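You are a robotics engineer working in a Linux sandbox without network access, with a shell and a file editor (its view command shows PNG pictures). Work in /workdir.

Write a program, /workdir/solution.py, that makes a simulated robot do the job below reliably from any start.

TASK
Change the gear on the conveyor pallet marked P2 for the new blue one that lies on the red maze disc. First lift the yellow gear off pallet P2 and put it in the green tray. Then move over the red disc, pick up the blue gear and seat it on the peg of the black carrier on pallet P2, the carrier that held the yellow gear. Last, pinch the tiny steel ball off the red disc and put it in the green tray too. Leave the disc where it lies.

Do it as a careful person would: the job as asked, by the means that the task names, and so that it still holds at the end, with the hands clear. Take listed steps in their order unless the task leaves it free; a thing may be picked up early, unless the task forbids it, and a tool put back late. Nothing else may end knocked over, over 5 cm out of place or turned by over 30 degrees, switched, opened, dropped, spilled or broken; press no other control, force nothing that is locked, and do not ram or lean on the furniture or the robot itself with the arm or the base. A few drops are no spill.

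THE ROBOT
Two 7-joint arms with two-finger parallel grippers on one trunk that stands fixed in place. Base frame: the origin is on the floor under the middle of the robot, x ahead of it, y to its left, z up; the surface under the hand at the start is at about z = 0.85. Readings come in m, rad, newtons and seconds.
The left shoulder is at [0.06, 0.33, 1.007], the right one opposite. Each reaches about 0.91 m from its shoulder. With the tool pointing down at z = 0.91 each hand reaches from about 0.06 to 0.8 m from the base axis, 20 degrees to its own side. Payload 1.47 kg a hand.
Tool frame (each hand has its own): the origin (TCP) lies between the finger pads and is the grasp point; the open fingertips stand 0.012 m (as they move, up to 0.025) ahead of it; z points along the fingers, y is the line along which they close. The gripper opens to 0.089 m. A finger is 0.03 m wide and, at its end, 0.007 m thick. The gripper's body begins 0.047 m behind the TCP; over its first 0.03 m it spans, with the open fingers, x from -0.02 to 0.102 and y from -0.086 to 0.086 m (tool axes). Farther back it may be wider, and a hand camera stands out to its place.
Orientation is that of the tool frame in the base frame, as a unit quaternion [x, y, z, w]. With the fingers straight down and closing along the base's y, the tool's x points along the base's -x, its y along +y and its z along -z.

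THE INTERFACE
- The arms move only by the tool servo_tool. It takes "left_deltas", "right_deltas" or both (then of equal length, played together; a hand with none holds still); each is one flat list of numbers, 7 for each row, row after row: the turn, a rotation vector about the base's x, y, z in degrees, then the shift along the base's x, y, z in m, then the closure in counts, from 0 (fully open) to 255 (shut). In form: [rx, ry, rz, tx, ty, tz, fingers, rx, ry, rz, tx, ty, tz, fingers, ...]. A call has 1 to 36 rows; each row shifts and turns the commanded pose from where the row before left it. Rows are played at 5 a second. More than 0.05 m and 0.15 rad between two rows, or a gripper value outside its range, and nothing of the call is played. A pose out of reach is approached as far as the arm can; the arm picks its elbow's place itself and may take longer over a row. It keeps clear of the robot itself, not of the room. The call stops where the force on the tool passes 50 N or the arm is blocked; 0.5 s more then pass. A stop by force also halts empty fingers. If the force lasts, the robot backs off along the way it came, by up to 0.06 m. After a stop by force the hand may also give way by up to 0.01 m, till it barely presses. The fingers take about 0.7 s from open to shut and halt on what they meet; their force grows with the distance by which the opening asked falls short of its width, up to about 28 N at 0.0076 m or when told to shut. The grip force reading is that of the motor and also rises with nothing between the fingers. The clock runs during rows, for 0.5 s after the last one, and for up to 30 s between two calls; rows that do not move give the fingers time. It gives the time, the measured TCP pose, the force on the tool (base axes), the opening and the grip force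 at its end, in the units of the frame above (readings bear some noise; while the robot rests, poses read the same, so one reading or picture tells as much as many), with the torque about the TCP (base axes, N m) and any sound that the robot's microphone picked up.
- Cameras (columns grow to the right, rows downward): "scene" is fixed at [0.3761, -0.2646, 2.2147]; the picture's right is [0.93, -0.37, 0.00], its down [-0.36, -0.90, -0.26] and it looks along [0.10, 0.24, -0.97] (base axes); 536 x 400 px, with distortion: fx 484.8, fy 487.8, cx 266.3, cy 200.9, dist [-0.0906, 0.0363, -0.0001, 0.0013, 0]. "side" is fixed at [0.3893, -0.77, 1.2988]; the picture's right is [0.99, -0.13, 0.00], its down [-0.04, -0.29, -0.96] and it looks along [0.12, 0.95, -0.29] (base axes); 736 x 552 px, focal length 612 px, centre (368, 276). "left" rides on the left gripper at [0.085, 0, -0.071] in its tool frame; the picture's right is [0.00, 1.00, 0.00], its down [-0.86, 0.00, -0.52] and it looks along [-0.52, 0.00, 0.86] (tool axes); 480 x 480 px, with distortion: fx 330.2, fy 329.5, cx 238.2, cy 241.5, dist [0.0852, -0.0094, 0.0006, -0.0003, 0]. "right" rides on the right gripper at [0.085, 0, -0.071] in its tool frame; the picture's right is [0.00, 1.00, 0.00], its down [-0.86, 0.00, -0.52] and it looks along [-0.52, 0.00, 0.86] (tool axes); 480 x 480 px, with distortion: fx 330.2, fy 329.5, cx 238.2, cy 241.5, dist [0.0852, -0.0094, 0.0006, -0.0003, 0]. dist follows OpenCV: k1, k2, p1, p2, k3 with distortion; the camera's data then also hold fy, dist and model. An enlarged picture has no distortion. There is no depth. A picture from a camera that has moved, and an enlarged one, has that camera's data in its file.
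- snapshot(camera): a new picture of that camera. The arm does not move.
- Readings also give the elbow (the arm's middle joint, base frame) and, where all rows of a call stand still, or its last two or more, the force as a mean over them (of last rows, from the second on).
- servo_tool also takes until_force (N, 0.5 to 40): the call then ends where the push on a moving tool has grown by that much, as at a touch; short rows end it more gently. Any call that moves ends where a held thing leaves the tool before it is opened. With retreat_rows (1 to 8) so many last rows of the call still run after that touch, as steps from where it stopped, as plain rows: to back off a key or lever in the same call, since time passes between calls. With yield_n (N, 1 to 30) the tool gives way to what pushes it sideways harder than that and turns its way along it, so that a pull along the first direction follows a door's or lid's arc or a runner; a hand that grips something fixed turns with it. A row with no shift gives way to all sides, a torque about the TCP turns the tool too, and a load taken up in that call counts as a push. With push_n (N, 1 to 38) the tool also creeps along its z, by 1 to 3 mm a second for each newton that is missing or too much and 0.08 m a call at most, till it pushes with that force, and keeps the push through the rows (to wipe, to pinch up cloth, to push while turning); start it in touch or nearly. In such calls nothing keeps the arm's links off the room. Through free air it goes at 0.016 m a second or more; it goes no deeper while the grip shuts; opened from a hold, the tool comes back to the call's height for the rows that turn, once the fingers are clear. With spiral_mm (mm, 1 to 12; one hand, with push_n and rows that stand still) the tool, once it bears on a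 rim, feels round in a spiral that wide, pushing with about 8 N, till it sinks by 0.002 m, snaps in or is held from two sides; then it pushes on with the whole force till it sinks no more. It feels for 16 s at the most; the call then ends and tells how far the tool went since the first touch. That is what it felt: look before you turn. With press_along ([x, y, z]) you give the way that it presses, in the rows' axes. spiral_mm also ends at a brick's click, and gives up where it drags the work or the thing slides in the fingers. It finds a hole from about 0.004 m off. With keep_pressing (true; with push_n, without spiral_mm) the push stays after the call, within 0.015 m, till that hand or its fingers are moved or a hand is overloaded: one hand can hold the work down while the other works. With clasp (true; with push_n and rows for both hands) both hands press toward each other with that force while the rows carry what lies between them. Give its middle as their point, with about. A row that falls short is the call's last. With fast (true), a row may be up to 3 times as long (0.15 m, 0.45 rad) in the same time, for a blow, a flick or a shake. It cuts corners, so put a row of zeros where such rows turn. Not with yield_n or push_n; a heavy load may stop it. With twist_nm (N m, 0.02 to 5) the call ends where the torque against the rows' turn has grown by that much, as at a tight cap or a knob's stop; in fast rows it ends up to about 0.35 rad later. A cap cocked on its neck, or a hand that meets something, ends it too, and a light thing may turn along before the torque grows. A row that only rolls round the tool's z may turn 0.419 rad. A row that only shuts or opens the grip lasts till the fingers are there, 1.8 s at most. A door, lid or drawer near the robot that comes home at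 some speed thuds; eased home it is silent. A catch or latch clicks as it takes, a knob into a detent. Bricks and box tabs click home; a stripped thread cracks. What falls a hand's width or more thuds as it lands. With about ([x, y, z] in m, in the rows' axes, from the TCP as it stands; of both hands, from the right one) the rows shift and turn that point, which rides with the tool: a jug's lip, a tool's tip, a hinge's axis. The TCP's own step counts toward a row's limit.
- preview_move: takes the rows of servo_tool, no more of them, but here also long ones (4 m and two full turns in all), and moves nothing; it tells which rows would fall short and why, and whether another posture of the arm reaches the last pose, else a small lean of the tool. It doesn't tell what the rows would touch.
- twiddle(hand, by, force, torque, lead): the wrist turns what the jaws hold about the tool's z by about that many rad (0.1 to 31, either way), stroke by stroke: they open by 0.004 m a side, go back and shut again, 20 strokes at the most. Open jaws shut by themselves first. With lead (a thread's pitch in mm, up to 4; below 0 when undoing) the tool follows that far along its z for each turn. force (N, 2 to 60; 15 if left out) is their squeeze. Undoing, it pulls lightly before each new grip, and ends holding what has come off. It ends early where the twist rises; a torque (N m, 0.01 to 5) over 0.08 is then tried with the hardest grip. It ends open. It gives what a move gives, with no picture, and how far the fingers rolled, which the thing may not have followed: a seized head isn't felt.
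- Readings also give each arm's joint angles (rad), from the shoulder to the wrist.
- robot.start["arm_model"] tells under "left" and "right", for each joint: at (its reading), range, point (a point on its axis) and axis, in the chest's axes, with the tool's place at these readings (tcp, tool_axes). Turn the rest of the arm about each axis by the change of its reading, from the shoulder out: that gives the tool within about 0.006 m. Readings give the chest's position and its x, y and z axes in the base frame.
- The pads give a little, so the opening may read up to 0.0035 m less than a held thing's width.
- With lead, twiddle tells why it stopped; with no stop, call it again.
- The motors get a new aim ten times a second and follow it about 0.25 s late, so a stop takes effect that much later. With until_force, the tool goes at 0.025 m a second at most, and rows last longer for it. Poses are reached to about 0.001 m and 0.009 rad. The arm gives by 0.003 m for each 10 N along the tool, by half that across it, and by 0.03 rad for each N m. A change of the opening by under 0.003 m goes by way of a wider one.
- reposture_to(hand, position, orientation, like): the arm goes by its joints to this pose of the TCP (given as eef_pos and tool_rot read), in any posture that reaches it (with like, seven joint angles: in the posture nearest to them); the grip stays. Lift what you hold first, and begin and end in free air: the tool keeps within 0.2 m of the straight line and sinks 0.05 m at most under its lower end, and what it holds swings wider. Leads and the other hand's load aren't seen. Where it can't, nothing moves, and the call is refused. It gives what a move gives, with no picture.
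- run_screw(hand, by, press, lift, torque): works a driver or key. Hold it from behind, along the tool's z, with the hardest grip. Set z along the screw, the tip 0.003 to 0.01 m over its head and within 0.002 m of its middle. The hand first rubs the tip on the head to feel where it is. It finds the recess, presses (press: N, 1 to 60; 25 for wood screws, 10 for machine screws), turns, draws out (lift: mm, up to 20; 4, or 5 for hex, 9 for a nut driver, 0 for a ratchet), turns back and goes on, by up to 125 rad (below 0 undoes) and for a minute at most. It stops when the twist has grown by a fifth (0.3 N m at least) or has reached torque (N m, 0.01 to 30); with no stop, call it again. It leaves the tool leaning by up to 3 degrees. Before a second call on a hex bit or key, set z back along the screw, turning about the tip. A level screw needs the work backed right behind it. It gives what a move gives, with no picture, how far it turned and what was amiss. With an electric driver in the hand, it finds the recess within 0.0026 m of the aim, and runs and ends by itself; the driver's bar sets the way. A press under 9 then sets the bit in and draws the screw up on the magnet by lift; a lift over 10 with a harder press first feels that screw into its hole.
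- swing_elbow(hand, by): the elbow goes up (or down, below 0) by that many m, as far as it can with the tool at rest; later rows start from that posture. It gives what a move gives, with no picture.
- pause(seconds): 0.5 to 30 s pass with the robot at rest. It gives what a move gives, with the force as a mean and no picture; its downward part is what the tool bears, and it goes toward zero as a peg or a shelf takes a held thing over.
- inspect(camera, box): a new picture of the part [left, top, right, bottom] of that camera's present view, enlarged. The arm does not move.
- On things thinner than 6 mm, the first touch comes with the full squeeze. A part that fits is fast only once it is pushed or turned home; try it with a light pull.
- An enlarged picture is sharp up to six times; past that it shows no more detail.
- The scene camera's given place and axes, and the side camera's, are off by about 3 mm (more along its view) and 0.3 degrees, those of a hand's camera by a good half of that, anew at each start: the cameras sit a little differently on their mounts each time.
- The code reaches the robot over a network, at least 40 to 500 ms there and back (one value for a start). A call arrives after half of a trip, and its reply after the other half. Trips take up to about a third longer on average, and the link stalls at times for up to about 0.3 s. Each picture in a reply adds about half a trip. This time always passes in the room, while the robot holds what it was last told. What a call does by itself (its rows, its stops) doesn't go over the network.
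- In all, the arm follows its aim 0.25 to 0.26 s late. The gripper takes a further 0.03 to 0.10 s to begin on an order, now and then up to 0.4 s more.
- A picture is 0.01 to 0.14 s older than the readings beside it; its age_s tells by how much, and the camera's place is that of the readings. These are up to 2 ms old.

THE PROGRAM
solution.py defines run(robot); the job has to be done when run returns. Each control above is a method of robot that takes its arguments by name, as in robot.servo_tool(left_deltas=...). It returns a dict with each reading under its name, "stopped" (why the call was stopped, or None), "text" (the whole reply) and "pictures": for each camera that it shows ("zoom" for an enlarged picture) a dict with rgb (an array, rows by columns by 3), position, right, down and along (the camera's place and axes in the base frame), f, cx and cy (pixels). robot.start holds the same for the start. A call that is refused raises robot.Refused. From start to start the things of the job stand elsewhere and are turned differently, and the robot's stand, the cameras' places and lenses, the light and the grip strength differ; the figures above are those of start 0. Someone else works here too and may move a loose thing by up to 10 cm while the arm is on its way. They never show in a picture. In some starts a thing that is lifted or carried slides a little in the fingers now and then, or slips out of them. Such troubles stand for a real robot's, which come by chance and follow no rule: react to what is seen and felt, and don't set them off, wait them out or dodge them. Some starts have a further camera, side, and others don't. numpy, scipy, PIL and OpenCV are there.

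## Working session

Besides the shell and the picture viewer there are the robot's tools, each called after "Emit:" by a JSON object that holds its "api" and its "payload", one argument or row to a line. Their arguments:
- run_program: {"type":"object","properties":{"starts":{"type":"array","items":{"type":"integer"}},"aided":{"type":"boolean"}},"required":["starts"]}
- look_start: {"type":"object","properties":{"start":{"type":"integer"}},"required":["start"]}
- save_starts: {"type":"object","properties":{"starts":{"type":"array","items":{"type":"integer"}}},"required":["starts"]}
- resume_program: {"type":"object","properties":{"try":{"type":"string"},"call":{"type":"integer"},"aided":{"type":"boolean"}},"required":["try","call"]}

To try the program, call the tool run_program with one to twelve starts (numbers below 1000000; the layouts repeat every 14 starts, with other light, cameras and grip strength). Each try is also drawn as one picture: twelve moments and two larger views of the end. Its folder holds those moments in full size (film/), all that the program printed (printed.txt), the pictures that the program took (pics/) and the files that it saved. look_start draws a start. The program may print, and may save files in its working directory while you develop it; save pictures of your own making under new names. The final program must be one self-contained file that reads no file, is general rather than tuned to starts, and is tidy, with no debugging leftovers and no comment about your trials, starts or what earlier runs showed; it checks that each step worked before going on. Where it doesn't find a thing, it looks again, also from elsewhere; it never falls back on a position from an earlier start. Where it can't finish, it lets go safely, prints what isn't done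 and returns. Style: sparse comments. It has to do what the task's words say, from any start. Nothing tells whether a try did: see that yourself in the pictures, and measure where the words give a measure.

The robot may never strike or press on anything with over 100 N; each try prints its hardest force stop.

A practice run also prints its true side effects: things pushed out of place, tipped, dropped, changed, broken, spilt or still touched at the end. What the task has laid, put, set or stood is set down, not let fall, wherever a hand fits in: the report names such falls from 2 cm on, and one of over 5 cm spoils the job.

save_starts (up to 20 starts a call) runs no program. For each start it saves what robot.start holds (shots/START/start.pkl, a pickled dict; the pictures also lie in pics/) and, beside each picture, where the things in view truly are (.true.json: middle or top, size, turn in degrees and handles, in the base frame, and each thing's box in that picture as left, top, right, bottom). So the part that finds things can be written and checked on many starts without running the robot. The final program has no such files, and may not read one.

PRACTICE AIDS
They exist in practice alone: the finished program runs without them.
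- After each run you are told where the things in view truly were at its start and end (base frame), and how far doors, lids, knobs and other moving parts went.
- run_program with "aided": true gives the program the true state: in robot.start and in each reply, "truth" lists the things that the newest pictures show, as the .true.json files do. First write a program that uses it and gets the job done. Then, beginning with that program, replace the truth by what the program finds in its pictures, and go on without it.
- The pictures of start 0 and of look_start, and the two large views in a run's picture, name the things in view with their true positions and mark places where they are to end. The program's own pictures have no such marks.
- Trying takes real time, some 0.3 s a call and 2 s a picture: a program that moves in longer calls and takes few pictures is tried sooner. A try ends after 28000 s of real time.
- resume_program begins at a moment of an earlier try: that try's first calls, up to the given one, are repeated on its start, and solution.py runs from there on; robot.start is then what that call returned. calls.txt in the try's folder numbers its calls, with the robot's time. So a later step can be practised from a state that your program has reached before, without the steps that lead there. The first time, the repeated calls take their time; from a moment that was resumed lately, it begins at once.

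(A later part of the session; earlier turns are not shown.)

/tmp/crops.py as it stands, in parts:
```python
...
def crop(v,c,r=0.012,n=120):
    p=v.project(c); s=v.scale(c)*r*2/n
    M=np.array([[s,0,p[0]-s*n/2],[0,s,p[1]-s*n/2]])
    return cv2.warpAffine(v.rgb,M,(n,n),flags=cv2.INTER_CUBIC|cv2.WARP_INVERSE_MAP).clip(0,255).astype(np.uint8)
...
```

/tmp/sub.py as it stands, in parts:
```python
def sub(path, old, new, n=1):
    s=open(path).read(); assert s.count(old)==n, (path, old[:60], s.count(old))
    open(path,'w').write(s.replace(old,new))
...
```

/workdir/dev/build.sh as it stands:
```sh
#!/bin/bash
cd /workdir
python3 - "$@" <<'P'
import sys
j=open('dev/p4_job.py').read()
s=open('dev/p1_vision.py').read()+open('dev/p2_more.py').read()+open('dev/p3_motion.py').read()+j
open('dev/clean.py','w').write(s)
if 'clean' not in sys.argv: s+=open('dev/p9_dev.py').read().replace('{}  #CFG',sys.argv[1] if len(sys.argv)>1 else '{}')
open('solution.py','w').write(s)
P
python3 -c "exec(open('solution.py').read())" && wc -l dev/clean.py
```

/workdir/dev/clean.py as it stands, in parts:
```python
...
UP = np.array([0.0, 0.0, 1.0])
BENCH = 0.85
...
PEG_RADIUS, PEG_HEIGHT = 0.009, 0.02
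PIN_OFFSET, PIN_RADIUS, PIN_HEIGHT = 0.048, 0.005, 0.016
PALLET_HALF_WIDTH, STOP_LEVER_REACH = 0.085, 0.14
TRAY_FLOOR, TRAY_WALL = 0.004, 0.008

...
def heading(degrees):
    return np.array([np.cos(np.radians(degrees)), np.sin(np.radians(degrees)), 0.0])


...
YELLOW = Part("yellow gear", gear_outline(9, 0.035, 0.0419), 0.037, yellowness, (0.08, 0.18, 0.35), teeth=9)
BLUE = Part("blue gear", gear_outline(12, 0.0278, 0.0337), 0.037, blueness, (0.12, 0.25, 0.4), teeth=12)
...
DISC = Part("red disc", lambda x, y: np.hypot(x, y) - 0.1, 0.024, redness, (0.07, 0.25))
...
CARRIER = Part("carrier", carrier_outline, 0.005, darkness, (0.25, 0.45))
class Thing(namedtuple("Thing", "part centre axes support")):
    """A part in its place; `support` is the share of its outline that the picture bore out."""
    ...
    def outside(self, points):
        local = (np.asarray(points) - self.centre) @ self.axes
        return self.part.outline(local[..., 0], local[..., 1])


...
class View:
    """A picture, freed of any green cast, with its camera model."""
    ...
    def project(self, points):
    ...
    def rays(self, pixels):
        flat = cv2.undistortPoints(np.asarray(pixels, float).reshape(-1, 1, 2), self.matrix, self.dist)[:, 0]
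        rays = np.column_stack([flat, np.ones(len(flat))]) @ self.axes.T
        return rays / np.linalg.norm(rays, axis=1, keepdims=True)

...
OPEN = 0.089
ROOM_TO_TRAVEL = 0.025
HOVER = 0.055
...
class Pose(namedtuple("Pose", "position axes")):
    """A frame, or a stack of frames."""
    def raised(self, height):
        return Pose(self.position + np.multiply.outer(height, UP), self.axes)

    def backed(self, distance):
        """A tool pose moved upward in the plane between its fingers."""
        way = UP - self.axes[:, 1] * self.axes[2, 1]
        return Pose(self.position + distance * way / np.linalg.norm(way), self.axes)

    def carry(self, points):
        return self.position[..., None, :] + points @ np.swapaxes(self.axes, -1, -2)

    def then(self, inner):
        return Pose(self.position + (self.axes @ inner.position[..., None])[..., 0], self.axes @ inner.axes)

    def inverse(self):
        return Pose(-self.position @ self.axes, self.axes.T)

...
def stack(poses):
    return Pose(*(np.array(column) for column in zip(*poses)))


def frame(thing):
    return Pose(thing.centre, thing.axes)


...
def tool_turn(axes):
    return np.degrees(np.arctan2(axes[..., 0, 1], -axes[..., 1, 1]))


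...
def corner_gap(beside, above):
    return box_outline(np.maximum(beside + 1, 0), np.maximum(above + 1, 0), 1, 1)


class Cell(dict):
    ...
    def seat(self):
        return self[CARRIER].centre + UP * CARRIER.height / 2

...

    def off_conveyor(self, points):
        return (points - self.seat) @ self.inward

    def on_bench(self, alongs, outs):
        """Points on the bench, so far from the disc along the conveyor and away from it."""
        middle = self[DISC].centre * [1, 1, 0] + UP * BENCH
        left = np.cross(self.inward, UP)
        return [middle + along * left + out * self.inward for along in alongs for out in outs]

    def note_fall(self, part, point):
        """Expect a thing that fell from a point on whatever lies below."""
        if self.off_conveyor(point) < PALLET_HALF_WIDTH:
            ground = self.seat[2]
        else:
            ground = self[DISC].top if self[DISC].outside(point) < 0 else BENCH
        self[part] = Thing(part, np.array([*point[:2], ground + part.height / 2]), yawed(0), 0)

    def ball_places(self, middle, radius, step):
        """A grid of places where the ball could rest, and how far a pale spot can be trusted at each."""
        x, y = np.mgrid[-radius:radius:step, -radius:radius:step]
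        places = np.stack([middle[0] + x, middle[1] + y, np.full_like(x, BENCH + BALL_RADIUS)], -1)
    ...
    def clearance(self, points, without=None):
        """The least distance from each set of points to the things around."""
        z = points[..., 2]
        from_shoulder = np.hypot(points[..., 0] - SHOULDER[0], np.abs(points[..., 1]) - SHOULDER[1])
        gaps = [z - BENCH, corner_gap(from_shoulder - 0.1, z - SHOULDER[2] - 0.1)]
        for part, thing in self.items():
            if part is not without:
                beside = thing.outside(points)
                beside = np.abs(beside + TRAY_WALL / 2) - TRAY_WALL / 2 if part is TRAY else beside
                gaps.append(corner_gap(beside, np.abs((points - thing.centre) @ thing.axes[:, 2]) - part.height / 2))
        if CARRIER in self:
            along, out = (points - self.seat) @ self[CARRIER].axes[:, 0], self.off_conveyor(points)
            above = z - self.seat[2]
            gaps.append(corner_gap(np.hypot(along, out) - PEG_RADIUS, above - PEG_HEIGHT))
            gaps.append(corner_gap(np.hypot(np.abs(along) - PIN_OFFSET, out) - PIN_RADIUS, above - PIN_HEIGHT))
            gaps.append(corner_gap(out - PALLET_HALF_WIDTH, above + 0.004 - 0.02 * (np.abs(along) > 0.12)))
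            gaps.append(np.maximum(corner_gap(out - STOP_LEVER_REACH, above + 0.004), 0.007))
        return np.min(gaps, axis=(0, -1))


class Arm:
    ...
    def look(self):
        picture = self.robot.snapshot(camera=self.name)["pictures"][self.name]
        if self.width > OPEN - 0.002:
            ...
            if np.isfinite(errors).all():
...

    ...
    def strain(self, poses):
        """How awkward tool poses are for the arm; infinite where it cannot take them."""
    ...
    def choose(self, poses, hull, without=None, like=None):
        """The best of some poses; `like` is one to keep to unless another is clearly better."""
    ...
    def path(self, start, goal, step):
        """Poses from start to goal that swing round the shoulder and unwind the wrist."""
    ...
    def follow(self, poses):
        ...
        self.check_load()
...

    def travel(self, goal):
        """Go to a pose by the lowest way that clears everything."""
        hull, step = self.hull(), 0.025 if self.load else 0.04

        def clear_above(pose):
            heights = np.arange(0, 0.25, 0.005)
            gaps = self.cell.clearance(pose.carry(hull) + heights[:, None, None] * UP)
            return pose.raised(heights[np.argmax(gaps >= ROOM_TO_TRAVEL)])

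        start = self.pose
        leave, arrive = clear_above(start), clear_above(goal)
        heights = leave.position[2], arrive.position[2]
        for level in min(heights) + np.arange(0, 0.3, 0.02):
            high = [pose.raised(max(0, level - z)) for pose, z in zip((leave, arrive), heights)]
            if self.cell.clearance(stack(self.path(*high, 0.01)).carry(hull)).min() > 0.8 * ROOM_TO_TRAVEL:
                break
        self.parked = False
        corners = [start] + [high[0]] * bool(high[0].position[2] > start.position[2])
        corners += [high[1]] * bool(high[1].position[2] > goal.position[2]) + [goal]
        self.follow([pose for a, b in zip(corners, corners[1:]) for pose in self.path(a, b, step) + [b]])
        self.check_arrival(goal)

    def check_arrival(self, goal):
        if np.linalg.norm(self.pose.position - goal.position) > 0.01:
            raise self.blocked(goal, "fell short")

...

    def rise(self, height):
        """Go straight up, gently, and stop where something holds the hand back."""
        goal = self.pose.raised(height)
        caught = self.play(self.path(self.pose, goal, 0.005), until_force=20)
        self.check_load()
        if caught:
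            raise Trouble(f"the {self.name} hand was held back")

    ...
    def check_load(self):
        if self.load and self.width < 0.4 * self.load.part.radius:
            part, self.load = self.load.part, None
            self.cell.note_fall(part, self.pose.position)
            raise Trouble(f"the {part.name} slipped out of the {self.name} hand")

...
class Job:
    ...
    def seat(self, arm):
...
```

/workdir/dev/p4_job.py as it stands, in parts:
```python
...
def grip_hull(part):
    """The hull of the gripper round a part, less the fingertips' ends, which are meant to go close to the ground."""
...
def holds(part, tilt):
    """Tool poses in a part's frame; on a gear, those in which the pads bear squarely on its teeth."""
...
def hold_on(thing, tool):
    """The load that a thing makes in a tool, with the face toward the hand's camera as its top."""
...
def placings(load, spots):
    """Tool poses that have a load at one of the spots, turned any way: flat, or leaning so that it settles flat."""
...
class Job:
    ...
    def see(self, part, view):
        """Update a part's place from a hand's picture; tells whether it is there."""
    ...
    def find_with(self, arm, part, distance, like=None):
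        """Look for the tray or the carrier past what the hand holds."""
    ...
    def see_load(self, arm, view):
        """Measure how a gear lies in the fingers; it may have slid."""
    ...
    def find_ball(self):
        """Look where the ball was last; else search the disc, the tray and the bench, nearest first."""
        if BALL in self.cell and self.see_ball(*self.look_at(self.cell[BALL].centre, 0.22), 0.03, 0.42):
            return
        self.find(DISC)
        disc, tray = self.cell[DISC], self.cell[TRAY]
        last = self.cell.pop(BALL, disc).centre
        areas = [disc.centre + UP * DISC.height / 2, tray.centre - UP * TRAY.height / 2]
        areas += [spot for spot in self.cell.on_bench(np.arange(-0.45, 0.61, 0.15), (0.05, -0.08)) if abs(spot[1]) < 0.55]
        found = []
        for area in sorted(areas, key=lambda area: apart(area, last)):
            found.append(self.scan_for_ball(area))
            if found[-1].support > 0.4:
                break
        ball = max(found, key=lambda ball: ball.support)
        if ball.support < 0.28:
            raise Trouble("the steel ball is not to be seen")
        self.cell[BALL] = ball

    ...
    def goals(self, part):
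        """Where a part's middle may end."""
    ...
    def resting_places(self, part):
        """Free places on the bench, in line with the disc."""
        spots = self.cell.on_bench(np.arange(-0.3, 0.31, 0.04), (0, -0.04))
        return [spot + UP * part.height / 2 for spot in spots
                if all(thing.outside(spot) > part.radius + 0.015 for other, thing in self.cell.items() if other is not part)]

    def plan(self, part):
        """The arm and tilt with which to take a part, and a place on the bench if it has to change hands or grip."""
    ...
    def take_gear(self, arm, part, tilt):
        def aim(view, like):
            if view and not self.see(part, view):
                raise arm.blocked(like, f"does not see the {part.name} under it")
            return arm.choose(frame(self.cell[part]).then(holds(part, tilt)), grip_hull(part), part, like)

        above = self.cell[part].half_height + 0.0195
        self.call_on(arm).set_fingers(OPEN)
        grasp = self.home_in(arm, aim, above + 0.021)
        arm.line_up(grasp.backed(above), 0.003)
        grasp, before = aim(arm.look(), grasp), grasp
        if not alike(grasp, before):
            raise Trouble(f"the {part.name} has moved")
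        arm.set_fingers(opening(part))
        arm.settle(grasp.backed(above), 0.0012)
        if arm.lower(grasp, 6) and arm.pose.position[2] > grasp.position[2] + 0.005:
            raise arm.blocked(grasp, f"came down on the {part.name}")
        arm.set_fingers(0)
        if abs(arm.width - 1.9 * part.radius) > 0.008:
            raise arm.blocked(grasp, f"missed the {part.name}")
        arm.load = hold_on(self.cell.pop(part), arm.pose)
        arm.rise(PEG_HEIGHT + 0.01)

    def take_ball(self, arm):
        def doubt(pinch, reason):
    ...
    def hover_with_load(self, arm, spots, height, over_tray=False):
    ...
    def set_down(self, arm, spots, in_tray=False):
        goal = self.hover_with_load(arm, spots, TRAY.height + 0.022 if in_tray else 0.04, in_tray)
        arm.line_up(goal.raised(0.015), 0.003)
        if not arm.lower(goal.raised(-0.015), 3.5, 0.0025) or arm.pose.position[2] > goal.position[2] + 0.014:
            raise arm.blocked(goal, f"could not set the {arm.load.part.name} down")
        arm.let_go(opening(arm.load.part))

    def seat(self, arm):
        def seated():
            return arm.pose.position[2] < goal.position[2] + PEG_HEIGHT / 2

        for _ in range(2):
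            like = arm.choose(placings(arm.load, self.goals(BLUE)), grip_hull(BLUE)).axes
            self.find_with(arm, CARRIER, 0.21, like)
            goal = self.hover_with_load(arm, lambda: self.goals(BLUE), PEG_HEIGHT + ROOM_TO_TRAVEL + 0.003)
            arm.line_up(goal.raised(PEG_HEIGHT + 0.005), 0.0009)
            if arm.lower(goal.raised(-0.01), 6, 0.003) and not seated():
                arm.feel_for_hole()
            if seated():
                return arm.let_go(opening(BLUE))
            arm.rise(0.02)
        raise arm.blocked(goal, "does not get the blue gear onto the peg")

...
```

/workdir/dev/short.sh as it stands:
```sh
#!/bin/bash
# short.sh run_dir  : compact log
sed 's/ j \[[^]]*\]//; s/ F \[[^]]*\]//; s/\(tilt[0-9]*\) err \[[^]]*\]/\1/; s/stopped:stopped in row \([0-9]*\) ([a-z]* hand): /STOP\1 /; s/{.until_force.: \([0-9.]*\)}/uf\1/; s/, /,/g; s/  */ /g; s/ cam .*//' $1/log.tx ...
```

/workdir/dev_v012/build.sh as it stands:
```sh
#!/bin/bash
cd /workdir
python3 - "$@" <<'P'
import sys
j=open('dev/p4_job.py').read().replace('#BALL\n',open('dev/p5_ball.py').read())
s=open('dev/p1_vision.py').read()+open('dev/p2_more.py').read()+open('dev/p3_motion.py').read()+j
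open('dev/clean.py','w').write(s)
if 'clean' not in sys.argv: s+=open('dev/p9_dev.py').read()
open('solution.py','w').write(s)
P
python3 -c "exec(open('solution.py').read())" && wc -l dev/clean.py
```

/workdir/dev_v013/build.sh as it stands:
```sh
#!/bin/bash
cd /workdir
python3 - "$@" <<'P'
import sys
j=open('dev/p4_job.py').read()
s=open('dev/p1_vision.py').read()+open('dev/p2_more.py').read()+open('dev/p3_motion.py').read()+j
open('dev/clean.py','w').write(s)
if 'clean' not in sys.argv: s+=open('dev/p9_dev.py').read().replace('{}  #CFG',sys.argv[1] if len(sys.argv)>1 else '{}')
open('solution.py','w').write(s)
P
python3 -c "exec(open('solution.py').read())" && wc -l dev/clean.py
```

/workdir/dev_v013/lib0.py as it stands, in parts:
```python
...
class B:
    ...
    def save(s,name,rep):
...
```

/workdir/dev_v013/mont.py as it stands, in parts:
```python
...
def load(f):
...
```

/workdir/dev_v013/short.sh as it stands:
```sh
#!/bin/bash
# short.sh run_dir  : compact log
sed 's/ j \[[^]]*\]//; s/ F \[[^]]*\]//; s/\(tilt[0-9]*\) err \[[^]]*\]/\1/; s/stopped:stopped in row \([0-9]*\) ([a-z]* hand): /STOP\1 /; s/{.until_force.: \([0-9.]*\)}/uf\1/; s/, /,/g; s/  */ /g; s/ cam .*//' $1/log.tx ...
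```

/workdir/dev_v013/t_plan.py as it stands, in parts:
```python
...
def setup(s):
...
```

View /tmp/a.png

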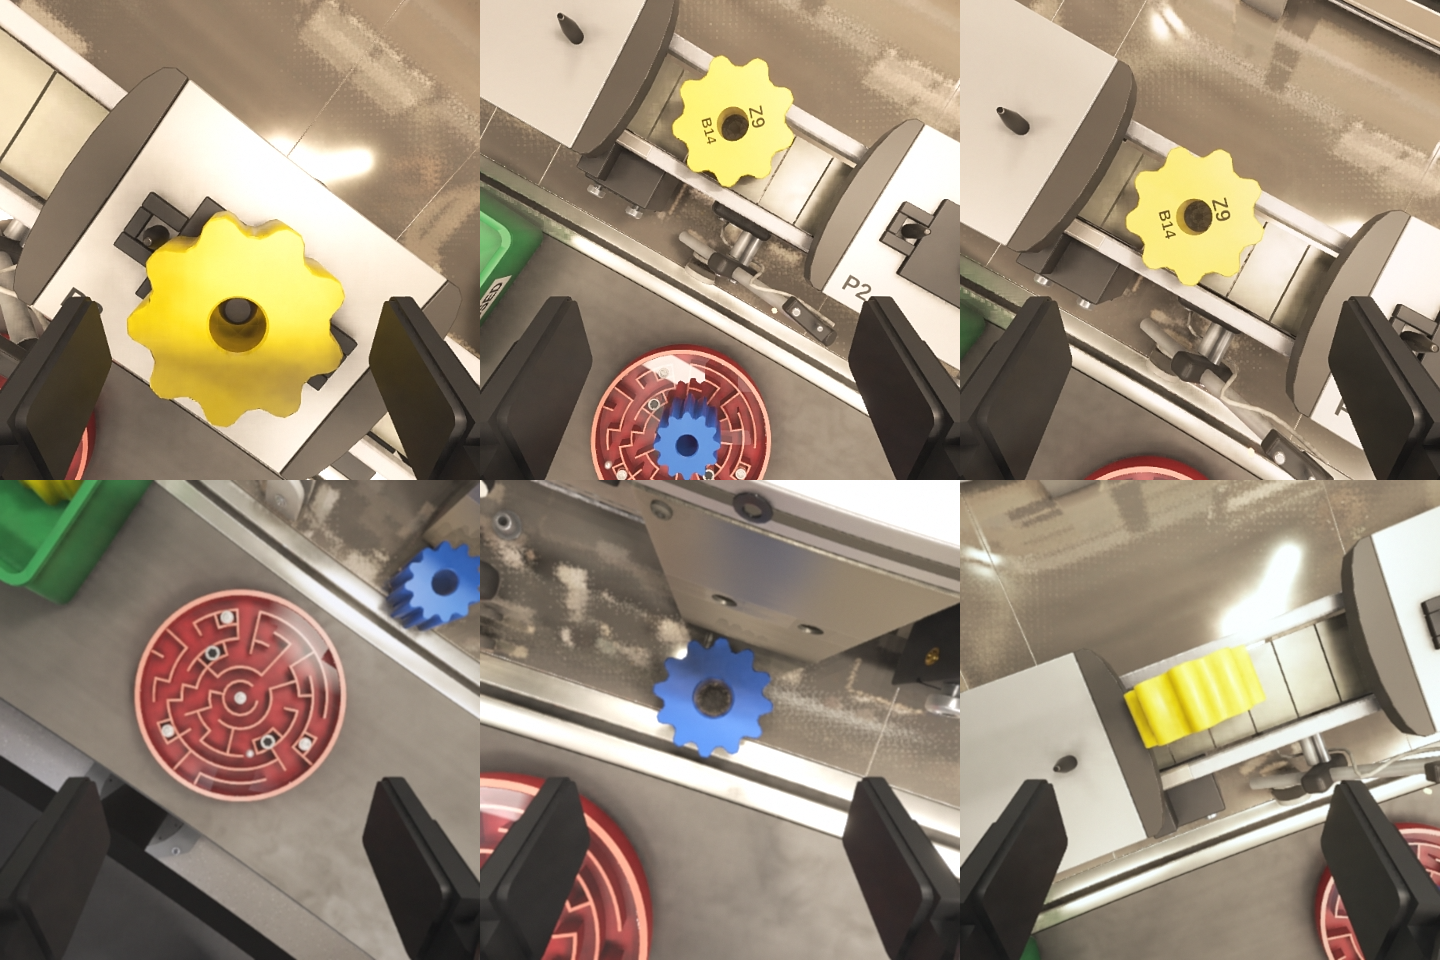

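View /workdir/start0/pics/000_side.png

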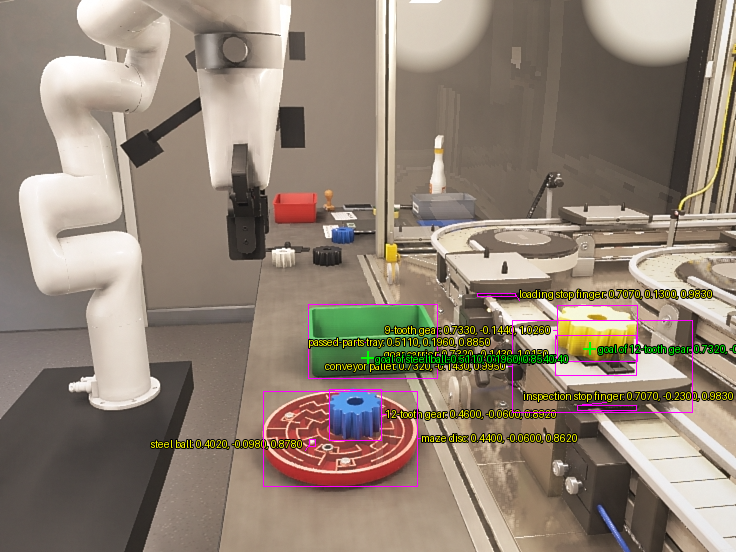

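```bash
cd /workdir; for d in runs/0{08,09,10,11,12,13}_*; do [ -f $d/log.txt ] && grep -q "slipped" $d/log.txt && { echo == $d; dev/short.sh $d | grep -B2 "slipped" | grep -v TROUBLE | cut -c1-100; }; done 2>/dev/null | grep -v '^--' | head -70; cat dev/t_plan.py
```

```text
== runs/011_start4
 truth 9-tooth gear [0.447,0.258,0.868] tilt 0
 #14 t40.7 r 32r [0.4455,0.2573,1.0166] az60 tilt29 w 0.0001 STOP29 the held thing left the tool hea
== runs/012_start17
 truth 9-tooth gear [0.57,0.281,0.868] tilt 0
 #16 t43.1 r 29r [0.5282,0.2489,0.92] az50 tilt38 w 0.0 STOP29 the held thing left the tool heard:th
 truth 9-tooth gear [0.57,0.263,0.868] tilt 0
 #30 t73.6 l 7r [0.5717,0.2821,0.9142] az-11 tilt12 w 0.0002 uf20
 truth 12-tooth gear [0.51,-0.011,0.892] tilt 0
 #66 t141.3 r 17r [0.5207,-0.0158,1.042] az72 tilt38 w 0.0 STOP7 the held thing left the tool;
== runs/012_start18
 truth 9-tooth gear [0.412,0.217,0.868] tilt 0
 #16 t44.6 r 31r [0.4372,0.2385,0.9174] az60 tilt30 w 0.0 STOP31 the held thing left the tool heard:
 truth 9-tooth gear [0.435,0.275,0.868] tilt 0
 #31 t78.7 l 15r [0.4482,0.3491,1.0319] az-20 tilt12 w 0.0001 STOP10 the held thing left the tool;
== runs/012_start20
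 truth 9-tooth gear [0.457,0.064,0.882] tilt 22
 #17 t40.0 r 28r [0.6331,0.0497,1.0816] az45 tilt30 w 0.0002 STOP14 the held thing left the tool
== runs/012_start21
 truth 9-tooth gear [0.528,0.153,0.868] tilt 0
 #36 t78.2 l 18r [0.5252,0.1622,0.9258] az-10 tilt12 w 0.0 STOP3 the held thing left the tool; 
== runs/012_start4
 truth 9-tooth gear [0.393,0.32,0.892] tilt 90
 #35 t80.6 l 13r [0.4559,0.3883,1.071] az15 tilt12 w 0.0 STOP11 the held thing left the tool;
== runs/013_start18
 truth maze disc [0.434,-0.065,0.862] tilt 0
 #20 t59.4 r 30r [0.607,0.1091,1.0802] az45 tilt30 w 0.0002 STOP15 the held thing left the tool hear
== runs/013_start20
 truth 12-tooth gear [0.644,-0.318,0.868] tilt 0
 #112 t212.0 r 17r [0.6622,-0.2274,1.0882] az23 tilt30 w 0.0 STOP16 the held thing left the tool hea
import sys,pickle,json,glob,time
exec(open('/workdir/dev/clean.py').read())
class R: pass
def setup(s):
    d=pickle.load(open(f'shots/{s}/start.pkl','rb')); T={}
    for f in glob.glob(f'shots/{s}/pics/*.true.json')+glob.glob(f'shots/{s+14}/pics/*.true.json'):
        for t in json.load(open(f))['things']: T[t['name']]=t
    r=R(); r.start=d; job=Job(r); c=job.cell
    y=np.array(T['9-tooth gear']['centre']); b=np.array(T['12-tooth gear']['centre'])
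    c[YELLOW]=Thing(YELLOW,y,yawed(-73),1); c[BLUE]=Thing(BLUE,b,yawed(-90),1); c[DISC]=Thing(DISC,b+[-.02,0,-.03],yawed(0),1)
    c[TRAY]=Thing(TRAY,np.array(T['good tray']['top'][:2]+[.885]),yawed(T['good tray']['yaw']),1); c[CARRIER]=Thing(CARRIER,y-UP*.021,yawed(90),1)
    return job,c,T
def show(job,part,s=''):
    c=job.cell; t0=time.time(); plan=job.plan(part)
    if not plan: print(s,part.name,'NO PLAN'); return None
    arm,tilt,rest=plan; hull=grip_hull(part); H=holds(part,tilt)
    P=frame(c[part]).then(H); g=arm.choose(P,hull,part); L=hold_on(c[part],g); Q=placings(L,job.goals(part) if rest is None else [rest]); p=arm.choose(Q,hull,part)
    print(s,part.name[:6],arm.name[0],tilt,'pick az %.0f c %.1f gap %.1f'%(tool_turn(g.axes),arm.rate(P,hull,part).min(),1e3*c.clearance(g.carry(hull),part)),'place',p.position.round(3),'az %.0f c %.1f gap %.1f'%(tool_turn(p.axes),arm.rate(Q,hull,part).min(),1e3*c.clearance(p.carry(hull),part)),'' if rest is None else 'RELAY',f'{time.time()-t0:.1f}s')
    t=Thing(part,*p.then(L.hold.inverse()),1)
    c[part]=t if t.lean<1 else Thing(part,rest,yawed(0),1)
    return rest
if __name__=='__main__':
  for s in map(int,sys.argv[1:]):
    job,c,T=setup(s)
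    while show(job,YELLOW,s) is not None: pass
    c[BLUE]=Thing(BLUE,job.goals(BLUE)[0],yawed(0),1)
    c[BALL]=Thing(BALL,np.array(T['steel ball']['centre']) if 'steel ball' in T else c[DISC].centre+[-.07,-.03,.016],yawed(0),1)
    while show(job,BALL,s) is not None: pass
```

```bash
cd /workdir; cat > /tmp/e.py <<'E'
exec(open('/tmp/sub.py').read())
sub(v,'''PALLET_HALF_WIDTH, STOP_LEVER_REACH = 0.085, 0.14
''','''PALLET_HALF_WIDTH, PALLET_HALF_LENGTH, PALLET_GAP = 0.085, 0.105, 0.15
TRACK_HALF_WIDTH, TRACK_BELOW_SEAT, STOP_LEVER_REACH, BENCH_FRONT = 0.05, 0.026, 0.14, 0.4
''')
sub(m,'''            gaps.append(corner_gap(out - PALLET_HALF_WIDTH, above + 0.004 - 0.02 * (np.abs(along) > 0.12)))
''','''            past_end = np.abs(along) - PALLET_HALF_LENGTH
            gaps.append(corner_gap(np.maximum(out - PALLET_HALF_WIDTH, past_end), above + 0.004))
            gaps.append(corner_gap(np.maximum(out - PALLET_HALF_WIDTH, PALLET_GAP - past_end), above - PIN_HEIGHT))
            gaps.append(corner_gap(out - PALLET_HALF_WIDTH, above + TRACK_BELOW_SEAT))
''')
sub(v,"TRACK_HALF_WIDTH, TRACK_BELOW_SEAT, STOP_LEVER_REACH, BENCH_FRONT = 0.05, 0.026, 0.14, 0.4","TRACK_BELOW_SEAT, STOP_LEVER_REACH, BENCH_FRONT = 0.026, 0.14, 0.4")
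sub(m,'''    def off_conveyor(self, points):
        return (points - self.seat) @ self.inward

    def on_bench(self, alongs, outs):
        """Points on the bench, so far from the disc along the conveyor and away from it."""
        middle = self[DISC].centre * [1, 1, 0] + UP * BENCH
        left = np.cross(self.inward, UP)
        return [middle + along * left + out * self.inward for along in alongs for out in outs]
''','''    def off_conveyor(self, points):
        return (points - self.seat) @ self.inward

    def on_bench(self, origin, alongs, outs):
        """Points on the bench, so far from an origin along the conveyor and away from it."""
        left = np.cross(self.inward, UP)
        return [origin * [1, 1, 0] + UP * BENCH + along * left + out * self.inward for along in alongs for out in outs]

    def landing(self, point, part):
        """The nearest spot of bare bench in front of a point on the conveyor."""
        out = STOP_LEVER_REACH + ROOM_TO_TRAVEL + YELLOW.radius + 0.005 - self.off_conveyor(point)
        spots = self.on_bench(point, (0, -0.02, 0.02, -0.04, 0.04, -0.06, 0.06), [out])
        return next((spot for spot in spots if self[DISC].outside(spot) > part.radius), spots[0])

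    def room(self, points, without):
        """The level distance from points to the nearest thing or edge on the bench."""
        out = self.off_conveyor(points)
        gaps = [np.abs(thing.outside(points)) for part, thing in self.items() if part is not without]
        return np.min(gaps + [out - PALLET_HALF_WIDTH, BENCH_FRONT - out], axis=0)
''')
old=open(m).read()
a=old.index("    def travel(self, goal):"); b_=old.index("    def check_arrival")
new='''    def lowest_way(self, start, goal):
        """The two poses, over a start and over a goal, between which the hand clears everything."""
        hull, heights = self.hull(), np.arange(0, 0.3, 0.005)
        ends = []
        for pose in (start, goal):
            gaps = self.cell.clearance(pose.carry(hull) + heights[:, None, None] * UP)
            ends.append(pose.raised(heights[np.argmax(gaps >= ROOM_TO_TRAVEL)]))
        for level in min(pose.position[2] for pose in ends) + heights[::2]:
            way = [pose.raised(max(0, level - pose.position[2])) for pose in ends]
            if self.cell.clearance(stack(self.path(*way, 0.01)).carry(hull)).min() > 0.9 * ROOM_TO_TRAVEL:
                break
        return way

    def travel(self, goal):
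        """Go to a pose. A load is kept low over the bench, and crosses the conveyor's edge by the shortest way."""
        stops = [self.pose, goal]
        if self.load:
            outs = [self.cell.off_conveyor(pose.position) for pose in stops]
            if min(outs) < PALLET_HALF_WIDTH and max(outs) > STOP_LEVER_REACH:
                inner = stops[np.argmin(outs)]
                stops.insert(1, Pose(self.cell.landing(inner.position, self.load.part), inner.axes))
        corners = [stops[0], *(pose for leg in zip(stops, stops[1:]) for pose in self.lowest_way(*leg)), goal]
        legs = [(a, b) for a, b in zip(corners, corners[1:]) if not all(map(np.allclose, a, b))]
        self.parked = False
        self.follow([pose for a, b in legs for pose in self.path(a, b, 0.035 if self.load else 0.04) + [b]])
        self.check_arrival(goal)

'''
open(m,'w').write(old[:a]+new+old[b_:])
sub(m,"ROOM_TO_TRAVEL = 0.025","ROOM_TO_TRAVEL = 0.027")
sub(m,'''    def rise(self, height):
        """Go straight up, gently, and stop where something holds the hand back."""''','''    def rise(self, height):
        """Go straight up, gently, and stop where something holds the hand back."""''')
sub(m,"if self.load and self.width < 0.4 * self.load.part.radius:","if self.load and self.width < 1.7 * self.load.part.radius - 0.005:")
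sub(j,"self.cell.on_bench(np.arange(-0.45, 0.61, 0.15), (0.05, -0.08)) if abs(spot[1]) < 0.55]","self.cell.on_bench(disc.centre, np.arange(-0.45, 0.61, 0.15), (0.05, -0.08))\n                  if abs(spot[1]) < 0.55]")
sub(j,"self.cell.on_bench(np.arange(-0.3, 0.31, 0.04), (0, -0.04))","self.cell.on_bench(self.cell[DISC].centre, np.arange(-0.3, 0.31, 0.04), (0, -0.04))")
sub(j,'''        arm.rise(PEG_HEIGHT + 0.01)
''','''        arm.rise(PEG_HEIGHT + 0.01)
        self.see_load(arm, arm.look())
''')
sub(j,'''            like = arm.choose(placings(arm.load, self.goals(BLUE)), grip_hull(BLUE)).axes
            self.find_with(arm, CARRIER, 0.21, like)
            goal = self.hover_with_load(arm, lambda: self.goals(BLUE), PEG_HEIGHT + ROOM_TO_TRAVEL + 0.003)
''','''            goal = arm.choose(placings(arm.load, self.goals(BLUE)), grip_hull(BLUE))
            arm.travel(Pose(goal.position + hover * UP - 0.045 * heading(tool_turn(goal.axes)), goal.axes))
            view = arm.look()
            self.see_load(arm, view)
            if not self.see(CARRIER, view):
                self.find_with(arm, CARRIER, 0.21, goal.axes)
            goal = self.hover_with_load(arm, lambda: self.goals(BLUE), hover)
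''')
sub(j,'''        for _ in range(2):
            goal = arm.choose(placings''','''        hover = PEG_HEIGHT + ROOM_TO_TRAVEL + 0.003
        for _ in range(2):
            goal = arm.choose(placings''')
sub(j,"TRAY.height + 0.022 if in_tray","TRAY.height + ROOM_TO_TRAVEL if in_tray")
E
python3 /tmp/e.py; dev/build.sh; cat > dev/t_route.py <<'E'
exec(open('/workdir/dev/t_plan.py').read().split("if __name__")[0])
def route(job,part):
    c=job.cell; arm,tilt,rest=job.plan(part); hull=grip_hull(part)
    g=arm.choose(frame(c[part]).then(holds(part,tilt)),hull,part); arm.load=hold_on(c.pop(part),g)
    p=arm.choose(placings(arm.load,job.goals(part) if rest is None else [rest]),hull,part)
    arm.readings[arm.name+'_eef_pos']=g.position+UP*.03; arm.readings[arm.name+'_tool_rot']=Rotation.from_matrix(g.axes).as_quat(); arm.readings[arm.name+'_gripper_width']=1.96*part.radius
    out=[]; arm.follow=out.extend; arm.check_arrival=lambda g:0
    t0=time.time(); arm.travel(p.backed(.04 if rest is not None else .097 if part is YELLOW else .05))
    P=stack(out); dup=[i for i in range(1,len(out)) if np.allclose(out[i].position,out[i-1].position)]
    print(' ',part.name[0],arm.name[0],tilt,len(out),'rows strain %.1f gap %.0f %.1fs'%(arm.strain(P).max(),1e3*c.clearance(P.carry(arm.hull())).min(),time.time()-t0),[out[i].position.round(2).tolist() for i in dup])
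    c[part]=Thing(part,*p.then(arm.load.hold.inverse()),1); arm.load=None
    return rest
for s in map(int,sys.argv[1:]):
    job,c,T=setup(s); print(s)
    while route(job,YELLOW) is not None: pass
    while route(job,BLUE) is not None: pass
E
python3 dev/t_route.py 0 1 2 3 4 5 6 7 8 9 10 11 12 13
```

```text
1310 dev/clean.py
0
  y r 22 30 rows strain 1.0 gap 11 0.3s [[0.73, -0.14, 1.08], [0.52, -0.18, 1.08], [0.52, -0.18, 1.06], [0.52, 0.21, 1.06], [0.52, 0.21, 0.98]]
  b r 30 18 rows strain 0.4 gap 26 0.2s [[0.52, -0.18, 0.93], [0.52, -0.18, 1.06], [0.73, -0.14, 1.09]]
1
  y r 22 31 rows strain 1.8 gap 7 0.2s [[0.73, -0.19, 1.08], [0.52, -0.23, 1.08], [0.52, -0.23, 1.06], [0.54, 0.16, 1.06], [0.54, 0.16, 0.98]]
  b r 22 18 rows strain 0.8 gap 26 0.1s [[0.52, -0.23, 0.94], [0.52, -0.23, 1.06], [0.73, -0.19, 1.09]]
2
  y r 22 32 rows strain 1.2 gap 25 0.2s [[0.73, -0.14, 1.08], [0.52, -0.18, 1.08], [0.52, -0.18, 1.06], [0.5, 0.24, 1.06], [0.5, 0.24, 0.98]]
  b r 30 18 rows strain 0.4 gap 26 0.1s [[0.52, -0.18, 0.93], [0.52, -0.18, 1.06], [0.73, -0.14, 1.09]]
3
  y r 38 34 rows strain 0.9 gap 22 0.3s [[0.78, -0.09, 1.08], [0.57, -0.13, 1.08], [0.57, -0.13, 1.06], [0.53, 0.29, 1.06], [0.53, 0.29, 0.92]]
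  y l 12 10 rows strain 0.4 gap 30 0.1s [[0.53, 0.29, 0.97], [0.48, 0.46, 0.97]]
  b r 38 20 rows strain 2.2 gap 26 0.1s [[0.57, -0.13, 0.93], [0.57, -0.13, 1.06], [0.78, -0.09, 1.09]]
4
  y r 30 33 rows strain 0.4 gap 25 0.6s [[0.73, -0.14, 1.08], [0.52, -0.18, 1.08], [0.52, -0.18, 1.05], [0.44, 0.24, 1.05], [0.44, 0.24, 0.92]]
  y l 12 12 rows strain 0.0 gap 30 0.1s [[0.44, 0.24, 0.97], [0.52, 0.45, 0.97]]
  b r 30 18 rows strain 0.4 gap 26 0.2s [[0.52, -0.18, 0.93], [0.52, -0.18, 1.06], [0.73, -0.14, 1.09]]
5
  y r 22 31 rows strain 0.5 gap 25 0.3s [[0.68, -0.19, 1.08], [0.47, -0.23, 1.08], [0.47, -0.23, 1.04], [0.36, 0.18, 1.04], [0.36, 0.18, 0.98]]
  b r 22 18 rows strain 0.6 gap 27 0.1s [[0.47, -0.23, 0.98], [0.47, -0.23, 1.06], [0.68, -0.19, 1.09]]
6
  y r 30 20 rows strain 2.3 gap 27 0.1s [[0.78, -0.14, 1.08], [0.57, -0.18, 1.08], [0.57, -0.18, 0.93], [0.49, -0.24, 0.92]]
  y l 22 29 rows strain 0.7 gap 31 0.4s [[0.49, -0.24, 1.05], [0.55, 0.28, 1.05], [0.55, 0.28, 0.98]]
  b r 30 18 rows strain 2.3 gap 26 0.2s [[0.57, -0.18, 0.93], [0.57, -0.18, 1.06], [0.78, -0.14, 1.09]]
7
  y r 30 30 rows strain 2.3 gap 27 0.3s [[0.78, -0.14, 1.08], [0.57, -0.18, 1.08], [0.57, -0.18, 1.05], [0.53, 0.16, 1.05], [0.53, 0.16, 0.92]]
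  y l 12 12 rows strain 0.1 gap 17 0.0s [[0.53, 0.16, 0.97], [0.44, 0.35, 0.97]]
  b r 30 18 rows strain 2.3 gap 26 0.1s [[0.57, -0.18, 0.93], [0.57, -0.18, 1.06], [0.78, -0.14, 1.09]]
8
  y r 12 36 rows strain 0.4 gap 21 0.1s [[0.58, -0.19, 1.08], [0.37, -0.23, 1.08], [0.37, -0.23, 1.05], [0.25, 0.25, 1.07], [0.25, 0.25, 0.97]]
  b r 12 18 rows strain 0.2 gap 27 0.1s [[0.37, -0.23, 0.98], [0.37, -0.23, 1.06], [0.58, -0.19, 1.09]]
9
  y r 12 38 rows strain 0.4 gap 14 0.1s [[0.58, -0.19, 1.08], [0.37, -0.23, 1.08], [0.37, -0.23, 1.05], [0.24, 0.26, 1.08], [0.24, 0.26, 0.97]]
  b r 12 18 rows strain 0.2 gap 27 0.1s [[0.37, -0.23, 0.98], [0.37, -0.23, 1.06], [0.58, -0.19, 1.09]]
10
  y r 30 32 rows strain 0.4 gap 27 0.3s [[0.73, -0.14, 1.08], [0.52, -0.18, 1.08], [0.52, -0.18, 1.06], [0.48, 0.2, 1.06], [0.48, 0.2, 0.92]]
  y l 22 11 rows strain 0.4 gap 30 0.1s [[0.48, 0.2, 0.97], [0.51, 0.43, 0.98]]
  b r 30 18 rows strain 0.4 gap 26 0.1s [[0.52, -0.18, 0.93], [0.52, -0.18, 1.06], [0.73, -0.14, 1.09]]
11
  y r 22 33 rows strain 2.4 gap 25 0.2s [[0.73, -0.14, 1.08], [0.52, -0.18, 1.08], [0.52, -0.18, 1.06], [0.48, 0.28, 1.06], [0.48, 0.28, 0.98]]
  b r 30 18 rows strain 0.4 gap 26 0.1s [[0.52, -0.18, 0.93], [0.52, -0.18, 1.06], [0.73, -0.14, 1.09]]
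12
  y r 22 35 rows strain 1.7 gap 25 0.3s [[0.68, -0.14, 1.08], [0.47, -0.18, 1.08], [0.47, -0.18, 1.06], [0.41, 0.31, 1.06], [0.41, 0.31, 0.98]]
  b r 22 18 rows strain 0.4 gap 27 0.1s [[0.47, -0.18, 0.98], [0.47, -0.18, 1.06], [0.68, -0.14, 1.09]]
13
  y r 22 34 rows strain 1.6 gap 25 0.2s [[0.68, -0.14, 1.08], [0.47, -0.18, 1.08], [0.47, -0.18, 1.06], [0.42, 0.28, 1.06], [0.42, 0.28, 0.98]]
  b r 22 18 rows strain 0.4 gap 27 0.1s [[0.47, -0.18, 0.98], [0.47, -0.18, 1.06], [0.68, -0.14, 1.09]]
```

```bash
cd /workdir; cat > /tmp/g.py <<'E'
import pickle,json,glob
from PIL import Image,ImageDraw
exec(open('/workdir/dev/clean.py').read())
def draw(pic,seat,box,S,along,name):
    v=View(pic); im=Image.fromarray(np.asarray(pic['rgb'])).crop(box).resize(((box[2]-box[0])*S,(box[3]-box[1])*S),Image.LANCZOS); d=ImageDraw.Draw(im)
    P=lambda a,o,z: tuple((v.project(np.array([seat[0]-o,seat[1]+a,z]))-box[:2]+.5)*S)
    for a,col in along:
        for o in (.05,.085,.11,.14): d.line([P(a,o,.85),P(a,o,1.004)],fill=col); d.text(P(a,o,1.004),f'{o}',fill=col)
        for z in (.85,.9,.95,1.004): d.line([P(a,.05,z),P(a,.14,z)],fill=col)
    return im
s=pickle.load(open('shots/0/start.pkl','rb'))
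a=draw(s['pictures']['side'],[.732,-.143],(420,240,660,540),3,[(.16,'red'),(-.087,'blue')],'')
p=pickle.load(open('runs/014_start25/p07.pkl','rb')); b=draw(p['rep']['pictures']['right'],[.732,-.143],(100,100,400,400),3,[(.16,'red')],'')
M=Image.new('RGB',(a.size[0]+b.size[0],900)); M.paste(a,(0,0)); M.paste(b,(a.size[0],0)); M.save('/tmp/a.png')
E
python3 /tmp/g.py
```

```text
(no output)
```

View /tmp/a.png

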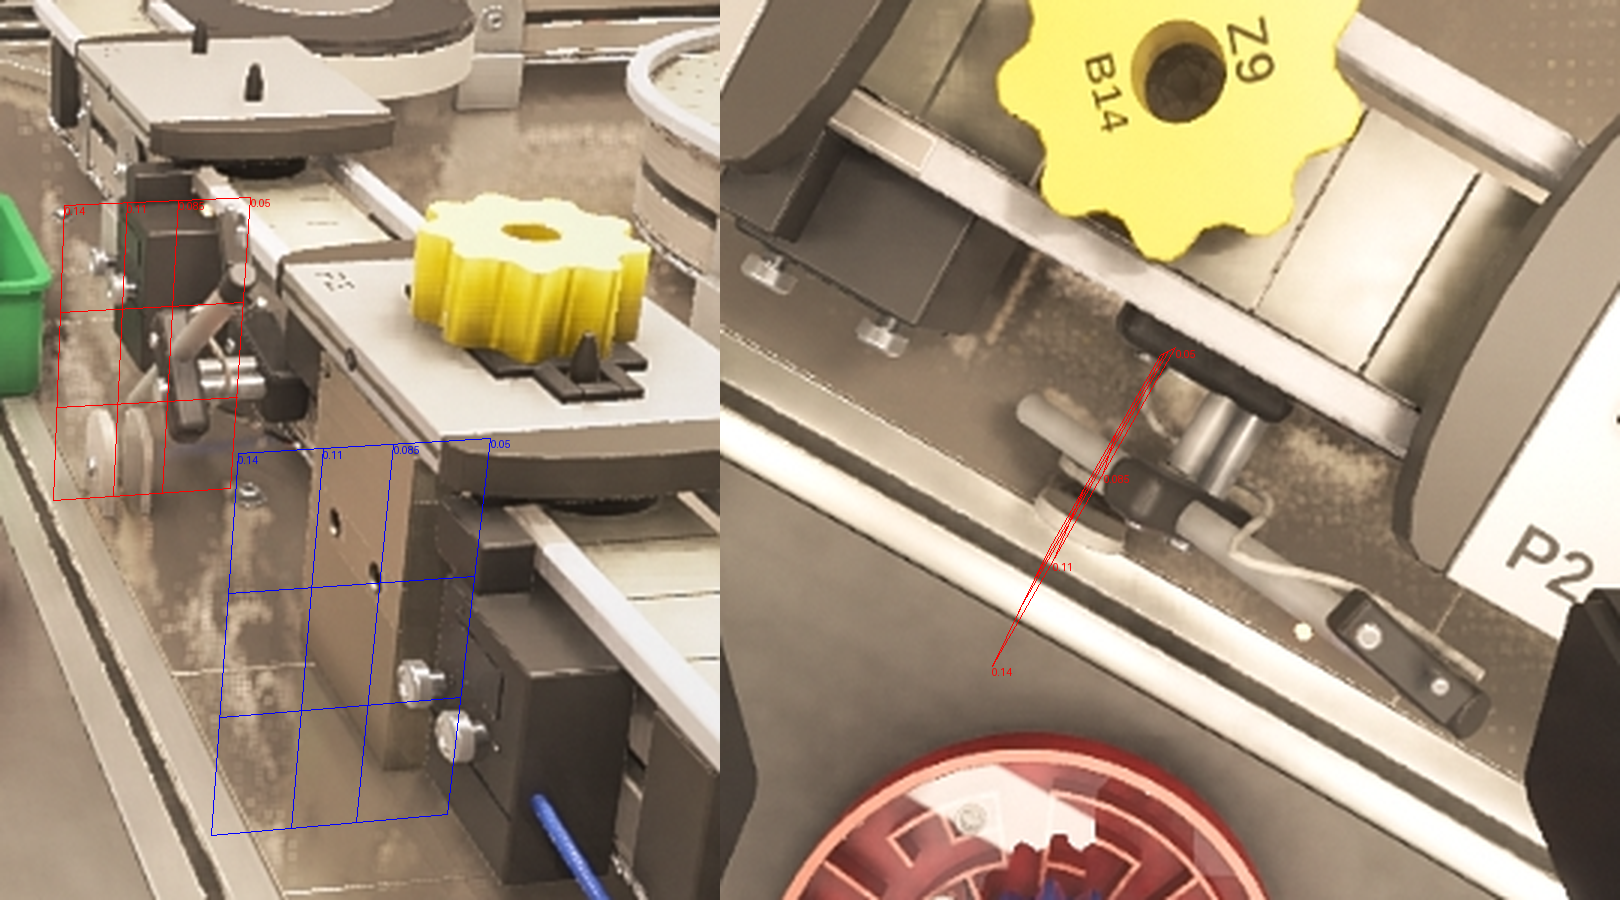

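```bash
cd /workdir; cat > /tmp/g2.py <<'E'
import pickle
exec(open('/workdir/dev/clean.py').read())
V=[View(pickle.load(open(f'runs/014_start25/p0{k}.pkl','rb'))['rep']['pictures']['right']) for k in (7,8)]
V.append(View(pickle.load(open('runs/014_start32/p14.pkl','rb'))['rep']['pictures']['left']))
def tri(*obs):
    A=np.zeros((3,3));b=np.zeros(3)
    for i,p in obs:
        r=V[i].rays([p])[0]; M=np.eye(3)-np.outer(r,r); A+=M; b+=M@V[i].position
    x=np.linalg.solve(A,b); print('out %.3f along %.3f z %.3f'%(.732-x[0],x[1]+.143,x[2]),[np.round(V[i].project(x)-p,1).tolist() for i,p in obs])
tri((0,(316,312)),(1,(323,444)))
tri((0,(240,266)),(1,(237,368)),(2,(372,297)))
tri((0,(202,237)),(1,(188,328)),(2,(322,306)))
tri((0,(153,212)),(1,(126,303)))
E
python3 /tmp/g2.py; python3 dev/mont.py /tmp/a.png 2 1.7 runs/014_start25/p08.pkl runs/014_start32/p14.pkl
```

```text
out 0.088 along 0.082 z 1.001 [[1.2, 0.0], [-1.5, -0.1]]
out 0.086 along 0.142 z 0.968 [[6.5, -1.7], [-4.3, 2.7], [-2.4, 2.2]]
out 0.079 along 0.183 z 0.970 [[6.1, -3.8], [-1.3, 5.5], [-3.9, 3.8]]
out 0.091 along 0.240 z 0.932 [[0.1, 0.1], [-0.2, -0.1]]
```

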